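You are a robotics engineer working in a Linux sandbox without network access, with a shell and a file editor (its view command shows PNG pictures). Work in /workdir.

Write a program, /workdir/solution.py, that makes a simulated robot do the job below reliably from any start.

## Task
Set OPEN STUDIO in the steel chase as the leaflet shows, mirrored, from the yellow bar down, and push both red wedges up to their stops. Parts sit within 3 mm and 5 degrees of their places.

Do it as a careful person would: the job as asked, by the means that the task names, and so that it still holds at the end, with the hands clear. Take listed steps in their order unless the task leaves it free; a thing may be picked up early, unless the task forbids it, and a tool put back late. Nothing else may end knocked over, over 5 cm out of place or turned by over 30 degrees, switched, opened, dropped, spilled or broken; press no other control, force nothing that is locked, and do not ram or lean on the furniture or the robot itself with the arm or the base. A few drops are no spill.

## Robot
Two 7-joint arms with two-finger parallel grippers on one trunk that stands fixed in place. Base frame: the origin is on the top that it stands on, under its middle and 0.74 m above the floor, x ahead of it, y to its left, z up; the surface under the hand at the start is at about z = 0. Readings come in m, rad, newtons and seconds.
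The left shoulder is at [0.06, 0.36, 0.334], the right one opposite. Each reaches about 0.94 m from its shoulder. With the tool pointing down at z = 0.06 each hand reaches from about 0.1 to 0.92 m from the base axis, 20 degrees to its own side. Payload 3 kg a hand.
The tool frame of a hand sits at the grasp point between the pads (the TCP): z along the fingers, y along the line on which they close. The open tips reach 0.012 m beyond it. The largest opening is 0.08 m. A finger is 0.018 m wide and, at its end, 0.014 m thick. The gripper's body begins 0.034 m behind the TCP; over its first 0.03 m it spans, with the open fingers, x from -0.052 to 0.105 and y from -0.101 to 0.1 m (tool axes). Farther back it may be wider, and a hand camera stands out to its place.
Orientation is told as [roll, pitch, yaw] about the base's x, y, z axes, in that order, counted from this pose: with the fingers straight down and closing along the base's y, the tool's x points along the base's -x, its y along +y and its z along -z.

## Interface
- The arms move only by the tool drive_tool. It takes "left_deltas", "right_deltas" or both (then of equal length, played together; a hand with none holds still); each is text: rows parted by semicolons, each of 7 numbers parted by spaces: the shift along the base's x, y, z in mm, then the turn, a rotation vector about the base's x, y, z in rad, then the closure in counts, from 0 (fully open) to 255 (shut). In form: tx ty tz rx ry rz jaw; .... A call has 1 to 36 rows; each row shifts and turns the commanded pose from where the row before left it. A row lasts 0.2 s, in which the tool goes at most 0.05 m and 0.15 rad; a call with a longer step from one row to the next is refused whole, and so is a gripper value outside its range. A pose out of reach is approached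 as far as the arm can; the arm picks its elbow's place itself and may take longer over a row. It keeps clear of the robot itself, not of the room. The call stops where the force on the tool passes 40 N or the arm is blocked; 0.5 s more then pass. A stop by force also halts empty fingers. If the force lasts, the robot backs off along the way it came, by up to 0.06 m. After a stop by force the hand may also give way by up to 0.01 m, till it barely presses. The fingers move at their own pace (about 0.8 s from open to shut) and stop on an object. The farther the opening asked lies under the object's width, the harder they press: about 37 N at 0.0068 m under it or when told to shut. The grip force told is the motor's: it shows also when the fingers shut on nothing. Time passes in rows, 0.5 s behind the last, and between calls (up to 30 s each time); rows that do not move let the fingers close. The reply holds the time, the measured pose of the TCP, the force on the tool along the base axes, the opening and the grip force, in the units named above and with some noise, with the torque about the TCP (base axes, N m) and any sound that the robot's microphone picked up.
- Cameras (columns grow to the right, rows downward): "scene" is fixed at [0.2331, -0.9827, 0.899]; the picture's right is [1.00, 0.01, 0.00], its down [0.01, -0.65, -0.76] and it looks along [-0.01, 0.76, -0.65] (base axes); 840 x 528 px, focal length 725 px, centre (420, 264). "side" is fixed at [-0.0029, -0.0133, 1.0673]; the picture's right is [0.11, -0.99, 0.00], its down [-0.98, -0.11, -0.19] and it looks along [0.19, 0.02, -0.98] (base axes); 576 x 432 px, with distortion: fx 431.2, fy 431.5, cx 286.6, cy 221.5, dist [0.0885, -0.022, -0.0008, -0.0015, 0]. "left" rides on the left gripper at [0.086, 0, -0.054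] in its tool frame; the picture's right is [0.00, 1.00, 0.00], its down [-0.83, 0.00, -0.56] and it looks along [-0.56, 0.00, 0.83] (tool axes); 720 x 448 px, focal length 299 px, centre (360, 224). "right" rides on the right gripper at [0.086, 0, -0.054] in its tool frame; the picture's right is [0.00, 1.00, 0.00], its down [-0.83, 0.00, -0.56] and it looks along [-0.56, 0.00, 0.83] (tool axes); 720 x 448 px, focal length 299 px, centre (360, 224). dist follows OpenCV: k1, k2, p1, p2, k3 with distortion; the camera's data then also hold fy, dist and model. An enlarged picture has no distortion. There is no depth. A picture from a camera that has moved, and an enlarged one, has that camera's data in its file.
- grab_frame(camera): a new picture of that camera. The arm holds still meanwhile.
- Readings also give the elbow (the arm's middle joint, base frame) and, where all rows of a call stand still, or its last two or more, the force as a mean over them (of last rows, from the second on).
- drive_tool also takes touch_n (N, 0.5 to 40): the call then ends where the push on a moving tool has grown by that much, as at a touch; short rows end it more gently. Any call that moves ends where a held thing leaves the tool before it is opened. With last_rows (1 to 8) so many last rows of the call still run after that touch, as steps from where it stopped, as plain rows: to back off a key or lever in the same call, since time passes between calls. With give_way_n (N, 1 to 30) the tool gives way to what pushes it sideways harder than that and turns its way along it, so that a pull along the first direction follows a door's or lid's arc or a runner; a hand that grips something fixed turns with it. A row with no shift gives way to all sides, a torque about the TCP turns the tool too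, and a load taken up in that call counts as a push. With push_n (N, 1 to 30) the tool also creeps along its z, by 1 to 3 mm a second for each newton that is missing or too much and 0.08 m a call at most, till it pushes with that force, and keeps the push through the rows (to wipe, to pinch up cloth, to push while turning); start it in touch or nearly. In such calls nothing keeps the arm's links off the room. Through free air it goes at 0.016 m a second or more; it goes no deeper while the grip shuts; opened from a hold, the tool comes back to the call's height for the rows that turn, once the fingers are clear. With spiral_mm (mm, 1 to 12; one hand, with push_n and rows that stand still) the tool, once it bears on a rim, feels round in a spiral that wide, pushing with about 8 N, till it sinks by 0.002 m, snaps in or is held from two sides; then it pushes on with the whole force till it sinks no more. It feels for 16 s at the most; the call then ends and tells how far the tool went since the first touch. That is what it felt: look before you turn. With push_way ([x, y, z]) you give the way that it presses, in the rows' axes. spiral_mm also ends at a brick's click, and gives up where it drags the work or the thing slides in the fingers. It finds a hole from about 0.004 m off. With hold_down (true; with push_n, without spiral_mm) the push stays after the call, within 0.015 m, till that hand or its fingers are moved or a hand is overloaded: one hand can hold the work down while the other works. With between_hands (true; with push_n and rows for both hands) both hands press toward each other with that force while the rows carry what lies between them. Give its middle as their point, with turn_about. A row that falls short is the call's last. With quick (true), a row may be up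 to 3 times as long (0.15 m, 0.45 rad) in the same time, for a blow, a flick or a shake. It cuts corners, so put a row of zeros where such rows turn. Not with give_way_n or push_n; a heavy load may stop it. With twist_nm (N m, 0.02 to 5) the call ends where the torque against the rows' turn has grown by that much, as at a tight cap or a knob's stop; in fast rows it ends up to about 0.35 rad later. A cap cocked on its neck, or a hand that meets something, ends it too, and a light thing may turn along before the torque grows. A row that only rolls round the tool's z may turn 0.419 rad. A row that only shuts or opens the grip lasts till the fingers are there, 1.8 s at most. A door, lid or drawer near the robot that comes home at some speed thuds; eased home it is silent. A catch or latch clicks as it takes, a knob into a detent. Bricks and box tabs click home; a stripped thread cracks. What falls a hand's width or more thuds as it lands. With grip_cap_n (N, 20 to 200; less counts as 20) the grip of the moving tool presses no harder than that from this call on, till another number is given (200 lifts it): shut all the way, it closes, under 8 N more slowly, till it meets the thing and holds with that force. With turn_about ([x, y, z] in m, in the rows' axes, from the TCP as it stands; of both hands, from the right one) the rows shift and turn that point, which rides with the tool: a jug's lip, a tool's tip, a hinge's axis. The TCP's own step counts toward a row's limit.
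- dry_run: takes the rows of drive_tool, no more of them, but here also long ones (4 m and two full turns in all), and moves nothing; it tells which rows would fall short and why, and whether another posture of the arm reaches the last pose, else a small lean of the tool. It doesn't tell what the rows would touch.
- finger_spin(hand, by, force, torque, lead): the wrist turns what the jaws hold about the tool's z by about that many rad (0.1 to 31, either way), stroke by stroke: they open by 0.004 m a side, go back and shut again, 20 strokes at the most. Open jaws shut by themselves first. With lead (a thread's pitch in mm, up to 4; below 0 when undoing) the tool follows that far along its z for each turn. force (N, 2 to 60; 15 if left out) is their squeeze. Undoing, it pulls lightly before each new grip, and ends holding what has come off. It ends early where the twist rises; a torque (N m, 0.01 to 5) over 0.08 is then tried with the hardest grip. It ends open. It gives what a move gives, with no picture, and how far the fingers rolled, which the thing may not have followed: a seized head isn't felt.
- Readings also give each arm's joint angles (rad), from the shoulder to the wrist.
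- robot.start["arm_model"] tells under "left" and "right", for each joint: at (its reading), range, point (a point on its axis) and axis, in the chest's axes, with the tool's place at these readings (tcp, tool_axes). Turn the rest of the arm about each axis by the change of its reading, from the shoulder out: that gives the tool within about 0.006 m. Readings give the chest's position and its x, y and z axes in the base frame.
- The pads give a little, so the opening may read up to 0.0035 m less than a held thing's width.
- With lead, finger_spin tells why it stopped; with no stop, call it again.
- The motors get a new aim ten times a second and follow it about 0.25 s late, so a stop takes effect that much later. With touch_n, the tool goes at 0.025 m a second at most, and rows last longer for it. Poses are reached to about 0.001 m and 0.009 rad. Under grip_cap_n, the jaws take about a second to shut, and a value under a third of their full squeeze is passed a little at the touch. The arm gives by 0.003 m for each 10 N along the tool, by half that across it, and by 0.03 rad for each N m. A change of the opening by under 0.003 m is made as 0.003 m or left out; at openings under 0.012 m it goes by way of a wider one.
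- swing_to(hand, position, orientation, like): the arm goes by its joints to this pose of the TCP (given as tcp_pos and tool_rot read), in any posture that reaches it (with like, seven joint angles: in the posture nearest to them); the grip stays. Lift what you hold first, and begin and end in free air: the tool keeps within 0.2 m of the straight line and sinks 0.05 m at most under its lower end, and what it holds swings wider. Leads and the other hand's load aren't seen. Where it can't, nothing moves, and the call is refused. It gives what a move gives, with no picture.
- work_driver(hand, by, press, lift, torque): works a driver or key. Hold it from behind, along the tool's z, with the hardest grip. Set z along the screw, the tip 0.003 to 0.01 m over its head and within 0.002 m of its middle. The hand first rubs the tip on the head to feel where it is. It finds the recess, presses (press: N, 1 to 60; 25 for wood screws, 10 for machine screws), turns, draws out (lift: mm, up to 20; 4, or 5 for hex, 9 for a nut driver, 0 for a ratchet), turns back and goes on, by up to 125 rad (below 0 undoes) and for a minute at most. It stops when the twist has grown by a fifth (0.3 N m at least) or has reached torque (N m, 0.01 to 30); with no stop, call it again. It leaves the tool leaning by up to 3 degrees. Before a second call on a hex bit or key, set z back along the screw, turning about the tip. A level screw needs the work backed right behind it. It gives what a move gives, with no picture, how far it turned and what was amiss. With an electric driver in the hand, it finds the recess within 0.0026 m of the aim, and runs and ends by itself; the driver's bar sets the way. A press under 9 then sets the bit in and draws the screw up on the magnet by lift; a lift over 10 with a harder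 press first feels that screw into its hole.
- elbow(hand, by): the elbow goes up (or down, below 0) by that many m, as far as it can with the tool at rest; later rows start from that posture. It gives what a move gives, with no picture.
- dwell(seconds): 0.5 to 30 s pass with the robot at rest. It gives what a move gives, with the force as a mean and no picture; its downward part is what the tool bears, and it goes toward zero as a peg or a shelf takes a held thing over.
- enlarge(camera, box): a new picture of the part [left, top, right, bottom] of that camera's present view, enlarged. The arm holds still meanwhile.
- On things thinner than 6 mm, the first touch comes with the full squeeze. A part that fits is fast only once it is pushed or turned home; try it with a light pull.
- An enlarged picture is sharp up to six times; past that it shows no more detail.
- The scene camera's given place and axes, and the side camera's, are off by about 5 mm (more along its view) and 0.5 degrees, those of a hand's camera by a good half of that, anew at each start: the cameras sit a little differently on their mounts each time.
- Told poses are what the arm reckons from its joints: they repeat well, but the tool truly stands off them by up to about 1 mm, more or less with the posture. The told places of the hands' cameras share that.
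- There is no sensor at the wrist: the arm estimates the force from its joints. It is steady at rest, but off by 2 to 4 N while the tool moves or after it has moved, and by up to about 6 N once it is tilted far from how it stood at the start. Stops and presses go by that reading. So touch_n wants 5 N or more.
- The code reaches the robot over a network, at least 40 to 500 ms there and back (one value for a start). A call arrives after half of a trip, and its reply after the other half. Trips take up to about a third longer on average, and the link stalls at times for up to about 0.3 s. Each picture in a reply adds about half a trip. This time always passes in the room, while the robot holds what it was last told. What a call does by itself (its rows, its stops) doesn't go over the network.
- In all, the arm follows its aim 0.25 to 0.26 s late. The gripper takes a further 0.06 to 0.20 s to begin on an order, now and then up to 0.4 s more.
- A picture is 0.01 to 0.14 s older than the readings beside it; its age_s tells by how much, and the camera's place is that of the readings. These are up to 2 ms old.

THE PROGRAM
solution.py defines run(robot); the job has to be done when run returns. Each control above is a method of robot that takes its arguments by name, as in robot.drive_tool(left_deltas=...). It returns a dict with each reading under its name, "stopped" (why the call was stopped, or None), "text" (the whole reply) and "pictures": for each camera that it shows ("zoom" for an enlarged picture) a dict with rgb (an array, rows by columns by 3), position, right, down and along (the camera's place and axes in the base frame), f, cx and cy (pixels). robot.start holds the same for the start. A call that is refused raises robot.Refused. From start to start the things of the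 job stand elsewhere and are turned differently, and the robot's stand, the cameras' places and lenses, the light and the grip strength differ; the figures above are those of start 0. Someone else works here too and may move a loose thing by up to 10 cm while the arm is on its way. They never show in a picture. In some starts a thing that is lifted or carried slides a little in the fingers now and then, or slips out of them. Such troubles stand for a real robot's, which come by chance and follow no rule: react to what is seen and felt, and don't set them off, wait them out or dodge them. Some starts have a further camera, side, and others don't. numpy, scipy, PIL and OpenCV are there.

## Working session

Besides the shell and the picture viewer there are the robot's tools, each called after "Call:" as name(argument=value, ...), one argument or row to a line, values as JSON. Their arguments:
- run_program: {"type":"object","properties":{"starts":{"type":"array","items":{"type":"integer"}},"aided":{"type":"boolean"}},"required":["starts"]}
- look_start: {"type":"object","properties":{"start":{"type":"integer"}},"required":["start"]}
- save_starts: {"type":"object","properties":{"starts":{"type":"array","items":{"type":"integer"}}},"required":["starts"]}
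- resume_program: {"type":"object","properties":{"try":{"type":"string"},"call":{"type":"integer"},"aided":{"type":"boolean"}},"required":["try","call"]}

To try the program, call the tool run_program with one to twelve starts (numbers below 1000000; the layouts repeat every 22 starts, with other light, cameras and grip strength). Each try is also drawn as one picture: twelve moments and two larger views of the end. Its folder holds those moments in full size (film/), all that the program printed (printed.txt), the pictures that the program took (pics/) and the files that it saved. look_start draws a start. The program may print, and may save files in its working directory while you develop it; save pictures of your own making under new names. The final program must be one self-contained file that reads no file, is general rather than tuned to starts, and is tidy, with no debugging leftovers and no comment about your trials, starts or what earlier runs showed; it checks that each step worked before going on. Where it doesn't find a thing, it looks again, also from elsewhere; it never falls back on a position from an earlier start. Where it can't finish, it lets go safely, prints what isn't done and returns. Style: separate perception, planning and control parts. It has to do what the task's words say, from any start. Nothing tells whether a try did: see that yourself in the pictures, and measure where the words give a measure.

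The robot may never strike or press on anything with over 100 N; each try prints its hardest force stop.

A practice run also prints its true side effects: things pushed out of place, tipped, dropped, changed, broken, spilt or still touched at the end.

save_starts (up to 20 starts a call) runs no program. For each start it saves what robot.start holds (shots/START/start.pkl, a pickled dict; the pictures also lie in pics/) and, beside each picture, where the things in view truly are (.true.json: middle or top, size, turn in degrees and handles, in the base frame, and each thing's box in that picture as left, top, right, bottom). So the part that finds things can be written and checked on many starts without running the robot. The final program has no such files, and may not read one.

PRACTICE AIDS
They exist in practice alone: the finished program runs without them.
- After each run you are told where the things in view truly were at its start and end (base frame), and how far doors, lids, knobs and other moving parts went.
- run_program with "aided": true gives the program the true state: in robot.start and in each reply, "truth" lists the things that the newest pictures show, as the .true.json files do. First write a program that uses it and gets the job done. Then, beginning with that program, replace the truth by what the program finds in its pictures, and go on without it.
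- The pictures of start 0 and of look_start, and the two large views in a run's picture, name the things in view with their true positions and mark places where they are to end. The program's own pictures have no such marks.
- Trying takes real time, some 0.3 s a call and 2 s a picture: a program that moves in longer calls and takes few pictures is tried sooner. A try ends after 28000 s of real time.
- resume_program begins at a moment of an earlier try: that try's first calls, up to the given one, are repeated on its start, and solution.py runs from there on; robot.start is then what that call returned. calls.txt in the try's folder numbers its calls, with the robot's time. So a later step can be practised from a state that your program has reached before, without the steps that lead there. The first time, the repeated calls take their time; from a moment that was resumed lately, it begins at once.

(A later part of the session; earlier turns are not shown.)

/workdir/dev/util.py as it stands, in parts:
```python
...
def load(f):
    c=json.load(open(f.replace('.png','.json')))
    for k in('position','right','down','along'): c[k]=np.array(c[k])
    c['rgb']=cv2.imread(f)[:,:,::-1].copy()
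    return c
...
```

Call:
run_program(
  starts=[11,12,13,14,15,16,17,18,19,20,21],
)

```text
start 11: the program ran to its end; ended at 28 s after 20 calls; force stops 0; side effects: none; picture: runs/010_start11/film.png
truly, at the start (base frame, m): spacing block middle [0.356, -0.024, 0.021], turned -10.0 degrees; letter o sort middle [0.307, 0.358, 0.024], turned -91.0 degrees; letter p sort middle [0.373, 0.538, 0.018], turned -125.0 degrees; letter e sort middle [0.216, 0.54, 0.018], turned 55.0 degrees; letter n sort middle [0.295, 0.487, 0.024], turned 18.0 degrees; spacing block middle [0.423, 0.178, 0.021], turned -108.0 degrees; letter s sort middle [0.438, 0.239, 0.024], turned 68.0 degrees; letter t sort middle [0.228, 0.369, 0.024], turned -68.0 degrees; letter u sort middle [0.491, 0.311, 0.015], turned 158.0 degrees; letter d sort middle [0.394, 0.389, 0.024], turned -24.0 degrees; letter i sort middle [0.184, 0.053, 0.024], turned 6.0 degrees; letter o sort middle [0.307, 0.419, 0.024], turned -87.0 degrees; reglet strip middle [0.175, -0.131, 0.019], turned -168.0 degrees; stepped foot stick middle [0.457, -0.151, 0.019], turned -175.0 degrees; quoin wedge middle [0.335, -0.114, 0.023], turned 131.0 degrees; quoin wedge middle [0.394, -0.227, 0.014], turned 8.0 degrees
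truly, at the end (base frame, m): spacing block middle [0.356, -0.024, 0.021], turned -10.0 degrees; letter o sort middle [0.307, 0.358, 0.024], turned -91.0 degrees; letter p sort middle [0.373, 0.538, 0.018], turned -125.0 degrees; letter e sort middle [0.216, 0.54, 0.018], turned 55.0 degrees; letter n sort middle [0.295, 0.487, 0.024], turned 18.0 degrees; spacing block middle [0.423, 0.178, 0.021], turned -108.0 degrees; letter s sort middle [0.438, 0.239, 0.024], turned 68.0 degrees; letter t sort middle [0.228, 0.369, 0.024], turned -68.0 degrees; letter u sort middle [0.491, 0.311, 0.015], turned 158.0 degrees; letter d sort middle [0.394, 0.389, 0.024], turned -24.0 degrees; letter i sort middle [0.184, 0.053, 0.024], turned 6.0 degrees; letter o sort middle [0.307, 0.419, 0.024], turned -87.0 degrees; reglet strip middle [0.175, -0.131, 0.019], turned -168.0 degrees; stepped foot stick middle [0.457, -0.151, 0.019], turned -175.0 degrees; quoin wedge middle [0.335, -0.114, 0.023], turned 131.0 degrees; quoin wedge middle [0.394, -0.227, 0.014], turned 8.0 degrees

start 12: the program ran to its end; ended at 30 s after 20 calls; force stops 0; side effects: none; picture: runs/010_start12/film.png
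truly, at the start (base frame, m): spacing block middle [0.362, -0.04, 0.021], turned 53.0 degrees; letter o sort middle [0.472, 0.336, 0.02], turned 25.0 degrees; letter p sort middle [0.456, 0.422, 0.024], turned 71.0 degrees; letter e sort middle [0.159, 0.227, 0.018], turned 64.0 degrees; letter n sort middle [0.386, 0.415, 0.024], turned 149.0 degrees; spacing block middle [0.429, 0.129, 0.021], turned -90.0 degrees; letter s sort middle [0.432, 0.068, 0.024], turned -65.0 degrees; letter t sort middle [0.223, 0.365, 0.024], turned 71.0 degrees; letter u sort middle [0.441, 0.197, 0.024], turned 59.0 degrees; letter d sort middle [0.397, 0.3, 0.024], turned -4.0 degrees; letter i sort middle [0.135, 0.502, 0.012], turned -109.0 degrees; letter o sort middle [0.307, 0.419, 0.024], turned -87.0 degrees; reglet strip middle [0.139, -0.018, 0.008], turned -89.0 degrees; stepped foot stick middle [0.445, -0.182, 0.019], turned 2.0 degrees; quoin wedge middle [0.455, -0.08, 0.023], turned 63.0 degrees; quoin wedge middle [0.314, -0.198, 0.023], turned -47.0 degrees
truly, at the end (base frame, m): spacing block middle [0.362, -0.04, 0.021], turned 53.0 degrees; letter o sort middle [0.472, 0.336, 0.02], turned 25.0 degrees; letter p sort middle [0.456, 0.422, 0.024], turned 71.0 degrees; letter e sort middle [0.159, 0.227, 0.018], turned 64.0 degrees; letter n sort middle [0.386, 0.415, 0.024], turned 149.0 degrees; spacing block middle [0.429, 0.129, 0.021], turned -90.0 degrees; letter s sort middle [0.432, 0.068, 0.024], turned -65.0 degrees; letter t sort middle [0.223, 0.365, 0.024], turned 71.0 degrees; letter u sort middle [0.441, 0.197, 0.024], turned 59.0 degrees; letter d sort middle [0.397, 0.3, 0.024], turned -4.0 degrees; letter i sort middle [0.135, 0.502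, 0.012], turned -109.0 degrees; letter o sort middle [0.307, 0.419, 0.024], turned -87.0 degrees; reglet strip middle [0.139, -0.018, 0.008], turned -89.0 degrees; quoin wedge middle [0.455, -0.08, 0.023], turned 63.0 degrees; steel chase middle [0.295, 0.16, 0.021], turned -90.0 degrees; type ware board middle [0.32, 0.16, 0.006], turned -90.0 degrees

start 13: the program ran to its end; ended at 26 s after 20 calls; force stops 0; side effects: none; picture: runs/010_start13/film.png
truly, at the start (base frame, m): spacing block middle [0.273, -0.094, 0.021], turned -155.0 degrees; letter o sort middle [0.321, 0.251, 0.024], turned -90.0 degrees; letter p sort middle [0.31, 0.327, 0.024], turned -64.0 degrees; letter e sort middle [0.134, 0.126, 0.012], turned -2.0 degrees; letter n sort middle [0.458, 0.327, 0.024], turned 133.0 degrees; spacing block middle [0.475, -0.146, 0.016], turned -139.0 degrees; letter s sort middle [0.429, 0.114, 0.024], turned -153.0 degrees; letter t sort middle [0.222, 0.244, 0.024], turned -160.0 degrees; letter u sort middle [0.424, -0.03, 0.024], turned 177.0 degrees; letter d sort middle [0.441, 0.253, 0.024], turned 5.0 degrees; letter i sort middle [0.135, 0.005, 0.012], turned -79.0 degrees; letter o sort middle [0.306, 0.416, 0.024], turned -44.0 degrees; reglet strip middle [0.162, -0.126, 0.018], turned -25.0 degrees; stepped foot stick middle [0.314, -0.298, 0.019], turned 5.0 degrees; quoin wedge middle [0.402, -0.218, 0.023], turned 23.0 degrees; quoin wedge middle [0.283, -0.216, 0.023], turned -100.0 degrees
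truly, at the end (base frame, m): spacing block middle [0.273, -0.094, 0.021], turned -155.0 degrees; letter o sort middle [0.321, 0.251, 0.024], turned -90.0 degrees; letter p sort middle [0.31, 0.327, 0.024], turned -64.0 degrees; letter e sort middle [0.134, 0.126, 0.012], turned -2.0 degrees; letter n sort middle [0.458, 0.327, 0.024], turned 133.0 degrees; spacing block middle [0.475, -0.146, 0.016], turned -139.0 degrees; letter s sort middle [0.429, 0.114, 0.024], turned -153.0 degrees; letter t sort middle [0.222, 0.244, 0.024], turned -160.0 degrees; letter u sort middle [0.424, -0.03, 0.024], turned 177.0 degrees; letter d sort middle [0.441, 0.253, 0.024], turned 5.0 degrees; letter i sort middle [0.135, 0.005, 0.012], turned -79.0 degrees; letter o sort middle [0.306, 0.416, 0.024], turned -44.0 degrees; reglet strip middle [0.162, -0.126, 0.018], turned -25.0 degrees; stepped foot stick middle [0.314, -0.298, 0.019], turned 5.0 degrees; quoin wedge middle [0.402, -0.218, 0.023], turned 23.0 degrees; quoin wedge middle [0.283, -0.216, 0.023], turned -100.0 degrees

start 14: the program ran to its end; ended at 29 s after 20 calls; force stops 0; side effects: none; picture: runs/010_start14/film.png
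truly, at the start (base frame, m): spacing block middle [0.365, -0.256, 0.021], turned 80.0 degrees; letter o sort middle [0.356, 0.136, 0.024], turned 121.0 degrees; letter p sort middle [0.48, 0.229, 0.018], turned -43.0 degrees; letter e sort middle [0.128, 0.045, 0.012], turned 60.0 degrees; letter n sort middle [0.284, 0.342, 0.018], turned 149.0 degrees; spacing block middle [0.487, -0.182, 0.011], turned 13.0 degrees; letter s sort middle [0.473, -0.009, 0.02], turned 34.0 degrees; letter t sort middle [0.141, 0.248, 0.012], turned 58.0 degrees; letter u sort middle [0.429, 0.097, 0.024], turned -16.0 degrees; letter d sort middle [0.433, -0.121, 0.024], turned -48.0 degrees; letter i sort middle [0.215, 0.317, 0.024], turned -54.0 degrees; letter o sort middle [0.379, 0.214, 0.024], turned -9.0 degrees; reglet strip middle [0.152, -0.174, 0.017], turned -7.0 degrees; stepped foot stick middle [0.268, -0.373, 0.019], turned 102.0 degrees; quoin wedge middle [0.381, -0.363, 0.023], turned -95.0 degrees; quoin wedge middle [0.476, -0.387, 0.011], turned 112.0 degrees
truly, at the end (base frame, m): spacing block middle [0.365, -0.256, 0.021], turned 80.0 degrees; letter o sort middle [0.356, 0.136, 0.024], turned 121.0 degrees; letter p sort middle [0.48, 0.229, 0.018], turned -43.0 degrees; letter e sort middle [0.128, 0.045, 0.012], turned 60.0 degrees; letter n sort middle [0.284, 0.342, 0.018], turned 149.0 degrees; spacing block middle [0.487, -0.182, 0.011], turned 13.0 degrees; letter s sort middle [0.473, -0.009, 0.02], turned 34.0 degrees; letter t sort middle [0.141, 0.248, 0.012], turned 58.0 degrees; letter u sort middle [0.429, 0.097, 0.024], turned -16.0 degrees; letter d sort middle [0.433, -0.121, 0.024], turned -48.0 degrees; letter i sort middle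 [0.215, 0.317, 0.024], turned -54.0 degrees; letter o sort middle [0.379, 0.214, 0.024], turned -9.0 degrees; reglet strip middle [0.152, -0.174, 0.017], turned -7.0 degrees; stepped foot stick middle [0.268, -0.373, 0.019], turned 102.0 degrees; quoin wedge middle [0.381, -0.363, 0.023], turned -95.0 degrees; quoin wedge middle [0.476, -0.387, 0.011], turned 112.0 degrees

start 15: the program ran to its end; ended at 26 s after 20 calls; force stops 0; side effects: none; picture: runs/010_start15/film.png
truly, at the start (base frame, m): spacing block middle [0.359, -0.209, 0.021], turned 7.0 degrees; letter o sort middle [0.294, 0.226, 0.024], turned 164.0 degrees; letter p sort middle [0.48, 0.316, 0.018], turned -42.0 degrees; letter e sort middle [0.16, 0.141, 0.018], turned 142.0 degrees; letter n sort middle [0.383, 0.261, 0.024], turned 127.0 degrees; spacing block middle [0.454, 0.086, 0.021], turned -127.0 degrees; letter s sort middle [0.42, -0.018, 0.024], turned -177.0 degrees; letter t sort middle [0.214, 0.339, 0.024], turned 1.0 degrees; letter u sort middle [0.383, 0.144, 0.024], turned 13.0 degrees; letter d sort middle [0.452, 0.158, 0.024], turned -30.0 degrees; letter i sort middle [0.158, 0.053, 0.012], turned 180.0 degrees; letter o sort middle [0.379, 0.391, 0.018], turned 22.0 degrees; reglet strip middle [0.135, -0.15, 0.015], turned -130.0 degrees; stepped foot stick middle [0.449, -0.338, 0.019], turned 39.0 degrees; quoin wedge middle [0.418, -0.236, 0.023], turned -44.0 degrees; quoin wedge middle [0.327, -0.346, 0.023], turned 106.0 degrees
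truly, at the end (base frame, m): spacing block middle [0.359, -0.209, 0.021], turned 7.0 degrees; letter o sort middle [0.294, 0.226, 0.024], turned 164.0 degrees; letter p sort middle [0.48, 0.316, 0.018], turned -42.0 degrees; letter e sort middle [0.16, 0.141, 0.018], turned 142.0 degrees; letter n sort middle [0.383, 0.261, 0.024], turned 127.0 degrees; spacing block middle [0.454, 0.086, 0.021], turned -127.0 degrees; letter s sort middle [0.42, -0.018, 0.024], turned -177.0 degrees; letter t sort middle [0.214, 0.339, 0.024], turned 1.0 degrees; letter u sort middle [0.383, 0.144, 0.024], turned 13.0 degrees; letter d sort middle [0.452, 0.158, 0.024], turned -30.0 degrees; letter i sort middle [0.158, 0.053, 0.012], turned 180.0 degrees; letter o sort middle [0.379, 0.391, 0.018], turned 22.0 degrees; reglet strip middle [0.135, -0.15, 0.015], turned -130.0 degrees; stepped foot stick middle [0.449, -0.338, 0.019], turned 39.0 degrees; quoin wedge middle [0.418, -0.236, 0.023], turned -44.0 degrees; quoin wedge middle [0.327, -0.346, 0.023], turned 106.0 degrees

start 16: the program ran to its end; ended at 29 s after 20 calls; force stops 0; side effects: none; picture: runs/010_start16/film.png
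truly, at the start (base frame, m): spacing block middle [0.33, -0.048, 0.021], turned -117.0 degrees; letter o sort middle [0.307, 0.358, 0.024], turned -91.0 degrees; letter p sort middle [0.467, 0.452, 0.021], turned -50.0 degrees; letter e sort middle [0.115, 0.177, 0.012], turned -88.0 degrees; letter n sort middle [0.307, 0.48, 0.024], turned -92.0 degrees; spacing block middle [0.471, 0.014, 0.017], turned -137.0 degrees; letter s sort middle [0.336, 0.294, 0.024], turned 38.0 degrees; letter t sort middle [0.142, 0.488, 0.012], turned -13.0 degrees; letter u sort middle [0.493, 0.073, 0.015], turned -4.0 degrees; letter d sort middle [0.437, 0.374, 0.024], turned 123.0 degrees; letter i sort middle [0.183, 0.297, 0.024], turned 6.0 degrees; letter o sort middle [0.355, 0.415, 0.024], turned -14.0 degrees; reglet strip middle [0.186, -0.109, 0.02], turned -53.0 degrees; stepped foot stick middle [0.272, -0.08, 0.019], turned -90.0 degrees; quoin wedge middle [0.338, -0.178, 0.023], turned 139.0 degrees; quoin wedge middle [0.411, -0.172, 0.023], turned 136.0 degrees
truly, at the end (base frame, m): spacing block middle [0.33, -0.048, 0.021], turned -117.0 degrees; letter o sort middle [0.307, 0.358, 0.024], turned -91.0 degrees; letter p sort middle [0.467, 0.452, 0.021], turned -50.0 degrees; letter e sort middle [0.115, 0.177, 0.012], turned -88.0 degrees; letter n sort middle [0.307, 0.48, 0.024], turned -92.0 degrees; spacing block middle [0.471, 0.014, 0.017], turned -137.0 degrees; letter s sort middle [0.336, 0.294, 0.024], turned 38.0 degrees; letter t sort middle [0.142, 0.488, 0.012], turned -13.0 degrees; letter u sort middle [0.493, 0.073, 0.015], turned -4.0 degrees; letter d sort middle [0.437, 0.374, 0.024], turned 123.0 degrees; letter i sort middle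 [0.183, 0.297, 0.024], turned 6.0 degrees; letter o sort middle [0.355, 0.415, 0.024], turned -14.0 degrees; reglet strip middle [0.186, -0.109, 0.02], turned -53.0 degrees; stepped foot stick middle [0.272, -0.08, 0.019], turned -90.0 degrees; quoin wedge middle [0.338, -0.178, 0.023], turned 139.0 degrees; quoin wedge middle [0.411, -0.172, 0.023], turned 136.0 degrees

start 17: the program ran to its end; ended at 29 s after 20 calls; force stops 0; side effects: none; picture: runs/010_start17/film.png
truly, at the start (base frame, m): spacing block middle [0.477, -0.061, 0.016], turned 96.0 degrees; letter o sort middle [0.307, 0.258, 0.024], turned -91.0 degrees; letter p sort middle [0.482, 0.355, 0.013], turned -173.0 degrees; letter e sort middle [0.17, 0.262, 0.02], turned 40.0 degrees; letter n sort middle [0.373, 0.313, 0.024], turned -155.0 degrees; spacing block middle [0.345, -0.145, 0.021], turned -153.0 degrees; letter s sort middle [0.372, 0.19, 0.024], turned -81.0 degrees; letter t sort middle [0.218, 0.413, 0.024], turned 90.0 degrees; letter u sort middle [0.473, 0.044, 0.019], turned -27.0 degrees; letter d sort middle [0.445, 0.269, 0.024], turned 7.0 degrees; letter i sort middle [0.142, 0.192, 0.012], turned 39.0 degrees; letter o sort middle [0.295, 0.428, 0.021], turned 162.0 degrees; reglet strip middle [0.156, -0.159, 0.017], turned 36.0 degrees; stepped foot stick middle [0.301, -0.275, 0.019], turned 83.0 degrees; quoin wedge middle [0.412, -0.296, 0.023], turned -175.0 degrees; quoin wedge middle [0.427, -0.172, 0.023], turned 51.0 degrees
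truly, at the end (base frame, m): spacing block middle [0.477, -0.061, 0.016], turned 96.0 degrees; letter o sort middle [0.307, 0.258, 0.024], turned -91.0 degrees; letter p sort middle [0.482, 0.355, 0.013], turned -173.0 degrees; letter e sort middle [0.17, 0.262, 0.02], turned 40.0 degrees; letter n sort middle [0.373, 0.313, 0.024], turned -155.0 degrees; spacing block middle [0.345, -0.145, 0.021], turned -153.0 degrees; letter s sort middle [0.372, 0.19, 0.024], turned -81.0 degrees; letter t sort middle [0.218, 0.413, 0.024], turned 90.0 degrees; letter u sort middle [0.473, 0.044, 0.019], turned -27.0 degrees; letter d sort middle [0.445, 0.269, 0.024], turned 7.0 degrees; letter i sort middle [0.142, 0.192, 0.012], turned 39.0 degrees; letter o sort middle [0.295, 0.428, 0.021], turned 162.0 degrees; reglet strip middle [0.156, -0.159, 0.017], turned 36.0 degrees; stepped foot stick middle [0.301, -0.275, 0.019], turned 83.0 degrees; quoin wedge middle [0.412, -0.296, 0.023], turned -175.0 degrees; quoin wedge middle [0.427, -0.172, 0.023], turned 51.0 degrees

start 18: the program ran to its end; ended at 27 s after 20 calls; force stops 0; side effects: none; picture: runs/010_start18/film.png
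truly, at the start (base frame, m): spacing block middle [0.304, 0.027, 0.021], turned -91.0 degrees; letter o sort middle [0.283, 0.296, 0.024], turned 3.0 degrees; letter p sort middle [0.469, 0.434, 0.021], turned -140.0 degrees; letter e sort middle [0.152, 0.207, 0.017], turned -127.0 degrees; letter n sort middle [0.295, 0.537, 0.019], turned 37.0 degrees; spacing block middle [0.344, 0.326, 0.021], turned -180.0 degrees; letter s sort middle [0.486, 0.184, 0.014], turned 57.0 degrees; letter t sort middle [0.151, 0.521, 0.014], turned -64.0 degrees; letter u sort middle [0.429, 0.053, 0.024], turned -102.0 degrees; letter d sort middle [0.473, 0.309, 0.02], turned -144.0 degrees; letter i sort middle [0.128, 0.445, 0.012], turned -83.0 degrees; letter o sort middle [0.357, 0.41, 0.024], turned -120.0 degrees; reglet strip middle [0.137, -0.115, 0.005], turned 115.0 degrees; stepped foot stick middle [0.272, -0.08, 0.019], turned -90.0 degrees; quoin wedge middle [0.329, -0.077, 0.023], turned -19.0 degrees; quoin wedge middle [0.456, -0.211, 0.019], turned 115.0 degrees
truly, at the end (base frame, m): spacing block middle [0.304, 0.027, 0.021], turned -91.0 degrees; letter o sort middle [0.283, 0.296, 0.024], turned 3.0 degrees; letter p sort middle [0.469, 0.434, 0.021], turned -140.0 degrees; letter e sort middle [0.152, 0.207, 0.017], turned -127.0 degrees; letter n sort middle [0.295, 0.537, 0.019], turned 37.0 degrees; spacing block middle [0.344, 0.326, 0.021], turned -180.0 degrees; letter s sort middle [0.486, 0.184, 0.014], turned 57.0 degrees; letter t sort middle [0.151, 0.521, 0.014], turned -64.0 degrees; letter u sort middle [0.429, 0.053, 0.024], turned -102.0 degrees; letter d sort middle [0.473, 0.309, 0.02], turned -144.0 degrees; letter i sort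 middle [0.128, 0.445, 0.012], turned -83.0 degrees; letter o sort middle [0.357, 0.41, 0.024], turned -120.0 degrees; reglet strip middle [0.137, -0.115, 0.005], turned 115.0 degrees; stepped foot stick middle [0.272, -0.08, 0.019], turned -90.0 degrees; quoin wedge middle [0.329, -0.077, 0.023], turned -19.0 degrees; quoin wedge middle [0.456, -0.211, 0.019], turned 115.0 degrees

start 19: the program ran to its end; ended at 27 s after 20 calls; force stops 0; side effects: none; picture: runs/010_start19/film.png
truly, at the start (base frame, m): spacing block middle [0.439, -0.102, 0.021], turned 84.0 degrees; letter o sort middle [0.318, 0.129, 0.024], turned -121.0 degrees; letter p sort middle [0.457, 0.198, 0.024], turned -135.0 degrees; letter e sort middle [0.125, 0.05, 0.012], turned 67.0 degrees; letter n sort middle [0.353, 0.337, 0.017], turned 85.0 degrees; spacing block middle [0.467, -0.146, 0.018], turned 69.0 degrees; letter s sort middle [0.4, -0.211, 0.024], turned -27.0 degrees; letter t sort middle [0.191, 0.293, 0.024], turned -128.0 degrees; letter u sort middle [0.428, -0.048, 0.024], turned -99.0 degrees; letter d sort middle [0.451, 0.082, 0.024], turned 86.0 degrees; letter i sort middle [0.126, -0.088, 0.012], turned 153.0 degrees; letter o sort middle [0.307, 0.219, 0.024], turned -87.0 degrees; reglet strip middle [0.192, -0.166, 0.02], turned 177.0 degrees; stepped foot stick middle [0.264, -0.401, 0.019], turned -7.0 degrees; quoin wedge middle [0.289, -0.29, 0.023], turned -57.0 degrees; quoin wedge middle [0.455, -0.413, 0.018], turned -70.0 degrees
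truly, at the end (base frame, m): spacing block middle [0.439, -0.102, 0.021], turned 84.0 degrees; letter o sort middle [0.318, 0.129, 0.024], turned -121.0 degrees; letter p sort middle [0.457, 0.198, 0.024], turned -135.0 degrees; letter e sort middle [0.125, 0.05, 0.012], turned 67.0 degrees; letter n sort middle [0.353, 0.337, 0.017], turned 85.0 degrees; spacing block middle [0.467, -0.146, 0.018], turned 69.0 degrees; letter s sort middle [0.4, -0.211, 0.024], turned -27.0 degrees; letter t sort middle [0.191, 0.293, 0.024], turned -128.0 degrees; letter u sort middle [0.428, -0.048, 0.024], turned -99.0 degrees; letter d sort middle [0.451, 0.082, 0.024], turned 86.0 degrees; letter i sort middle [0.126, -0.088, 0.012], turned 153.0 degrees; letter o sort middle [0.307, 0.219, 0.024], turned -87.0 degrees; reglet strip middle [0.192, -0.166, 0.02], turned 177.0 degrees; stepped foot stick middle [0.264, -0.401, 0.019], turned -7.0 degrees; quoin wedge middle [0.289, -0.29, 0.023], turned -57.0 degrees; quoin wedge middle [0.455, -0.413, 0.018], turned -70.0 degrees

start 20: the program ran to its end; ended at 24 s after 20 calls; force stops 0; side effects: none; picture: runs/010_start20/film.png
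truly, at the start (base frame, m): spacing block middle [0.321, -0.029, 0.021], turned 18.0 degrees; letter o sort middle [0.248, 0.298, 0.024], turned -84.0 degrees; letter p sort middle [0.301, 0.541, 0.018], turned 145.0 degrees; letter e sort middle [0.161, 0.214, 0.019], turned 61.0 degrees; letter n sort middle [0.431, 0.414, 0.024], turned 5.0 degrees; spacing block middle [0.392, -0.062, 0.021], turned 168.0 degrees; letter s sort middle [0.47, 0.309, 0.021], turned 66.0 degrees; letter t sort middle [0.119, 0.457, 0.012], turned -123.0 degrees; letter u sort middle [0.371, 0.301, 0.024], turned -97.0 degrees; letter d sort middle [0.47, 0.202, 0.021], turned -66.0 degrees; letter i sort middle [0.14, 0.113, 0.012], turned -160.0 degrees; letter o sort middle [0.364, 0.406, 0.024], turned -111.0 degrees; reglet strip middle [0.157, -0.064, 0.017], turned 158.0 degrees; stepped foot stick middle [0.272, -0.08, 0.019], turned -90.0 degrees; quoin wedge middle [0.306, -0.208, 0.02], turned -116.0 degrees; quoin wedge middle [0.405, -0.181, 0.023], turned 70.0 degrees
truly, at the end (base frame, m): spacing block middle [0.321, -0.029, 0.021], turned 18.0 degrees; letter o sort middle [0.248, 0.298, 0.024], turned -84.0 degrees; letter p sort middle [0.301, 0.541, 0.018], turned 145.0 degrees; letter e sort middle [0.161, 0.214, 0.019], turned 61.0 degrees; letter n sort middle [0.431, 0.414, 0.024], turned 5.0 degrees; spacing block middle [0.392, -0.062, 0.021], turned 168.0 degrees; letter s sort middle [0.47, 0.309, 0.021], turned 66.0 degrees; letter t sort middle [0.119, 0.457, 0.012], turned -123.0 degrees; letter u sort middle [0.371, 0.301, 0.024], turned -97.0 degrees; letter d sort middle [0.47, 0.202, 0.021], turned -66.0 degrees; letter i sort middle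 [0.14, 0.113, 0.012], turned -160.0 degrees; letter o sort middle [0.364, 0.406, 0.024], turned -111.0 degrees; reglet strip middle [0.157, -0.064, 0.017], turned 158.0 degrees; stepped foot stick middle [0.272, -0.08, 0.019], turned -90.0 degrees; quoin wedge middle [0.405, -0.181, 0.023], turned 70.0 degrees; steel chase middle [0.295, 0.16, 0.021], turned -90.0 degrees

start 21: the program ran to its end; ended at 24 s after 20 calls; force stops 0; side effects: none; picture: runs/010_start21/film.png
truly, at the start (base frame, m): spacing block middle [0.318, -0.005, 0.021], turned 0.0 degrees; letter o sort middle [0.489, 0.251, 0.016], turned 176.0 degrees; letter p sort middle [0.441, 0.433, 0.024], turned 2.0 degrees; letter e sort middle [0.154, 0.519, 0.017], turned 85.0 degrees; letter n sort middle [0.271, 0.498, 0.024], turned -57.0 degrees; spacing block middle [0.451, 0.069, 0.021], turned 68.0 degrees; letter s sort middle [0.453, 0.118, 0.024], turned 91.0 degrees; letter t sort middle [0.135, 0.231, 0.012], turned 82.0 degrees; letter u sort middle [0.259, 0.292, 0.024], turned -69.0 degrees; letter d sort middle [0.388, 0.319, 0.024], turned 83.0 degrees; letter i sort middle [0.13, 0.45, 0.012], turned 15.0 degrees; letter o sort middle [0.307, 0.419, 0.024], turned -87.0 degrees; reglet strip middle [0.138, 0.023, 0.008], turned -92.0 degrees; stepped foot stick middle [0.297, -0.192, 0.019], turned 86.0 degrees; quoin wedge middle [0.486, -0.156, 0.012], turned -64.0 degrees; quoin wedge middle [0.271, -0.07, 0.023], turned -44.0 degrees
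truly, at the end (base frame, m): spacing block middle [0.318, -0.005, 0.021], turned 0.0 degrees; letter o sort middle [0.489, 0.251, 0.016], turned 176.0 degrees; letter p sort middle [0.441, 0.433, 0.024], turned 2.0 degrees; letter e sort middle [0.154, 0.519, 0.017], turned 85.0 degrees; letter n sort middle [0.271, 0.498, 0.024], turned -57.0 degrees; spacing block middle [0.451, 0.069, 0.021], turned 68.0 degrees; letter s sort middle [0.453, 0.118, 0.024], turned 91.0 degrees; letter t sort middle [0.135, 0.231, 0.012], turned 82.0 degrees; letter u sort middle [0.259, 0.292, 0.024], turned -69.0 degrees; letter d sort middle [0.388, 0.319, 0.024], turned 83.0 degrees; letter i sort middle [0.13, 0.45, 0.012], turned 15.0 degrees; letter o sort middle [0.307, 0.419, 0.024], turned -87.0 degrees; reglet strip middle [0.138, 0.023, 0.008], turned -92.0 degrees; stepped foot stick middle [0.297, -0.192, 0.019], turned 86.0 degrees; quoin wedge middle [0.486, -0.156, 0.012], turned -64.0 degrees; quoin wedge middle [0.271, -0.07, 0.023], turned -44.0 degrees
```

```bash
cd /workdir; python3 - <<'E'
import pickle,glob
for f in sorted(glob.glob('runs/009*/log.pkl')+glob.glob('runs/010*/log.pkl')):
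    L=pickle.load(open(f,'rb'))
    print(f[5:17],round(sum(l['real'] for l in L)),[(l['bad'],l['stop']) for l in L if l['tag']=='t' and (l['bad'] or l['stop'])],end='; ')
E
df -h /workdir | tail -1; du -sh runs
```

```text
009_start0/l 66 []; 009_start1/l 51 []; 009_start10/ 45 []; 009_start2/l 40 []; 009_start3/l 57 []; 009_start4/l 53 []; 009_start5/l 43 []; 009_start6/l 54 []; 009_start7/l 59 []; 009_start8/l 53 []; 009_start9/l 54 []; 010_start11/ 39 []; 010_start12/ 41 []; 010_start13/ 39 []; 010_start14/ 41 []; 010_start15/ 40 []; 010_start16/ 41 []; 010_start17/ 41 []; 010_start18/ 41 []; 010_start19/ 42 []; 010_start20/ 41 []; 010_start21/ 40 []; /dev/vda        252G  2.2G   79G   3% /
660M	runs
```

```bash
cd /workdir; ls; ls src dev
```

```text
dev
mont.py
pics
runs
shots
solution.py
src
start0
stats.py
dev:
calib.py
collect_survey.py
m0.npy
mod.py
util.py

src:
a_geometry.py
d_kinematics.py
```

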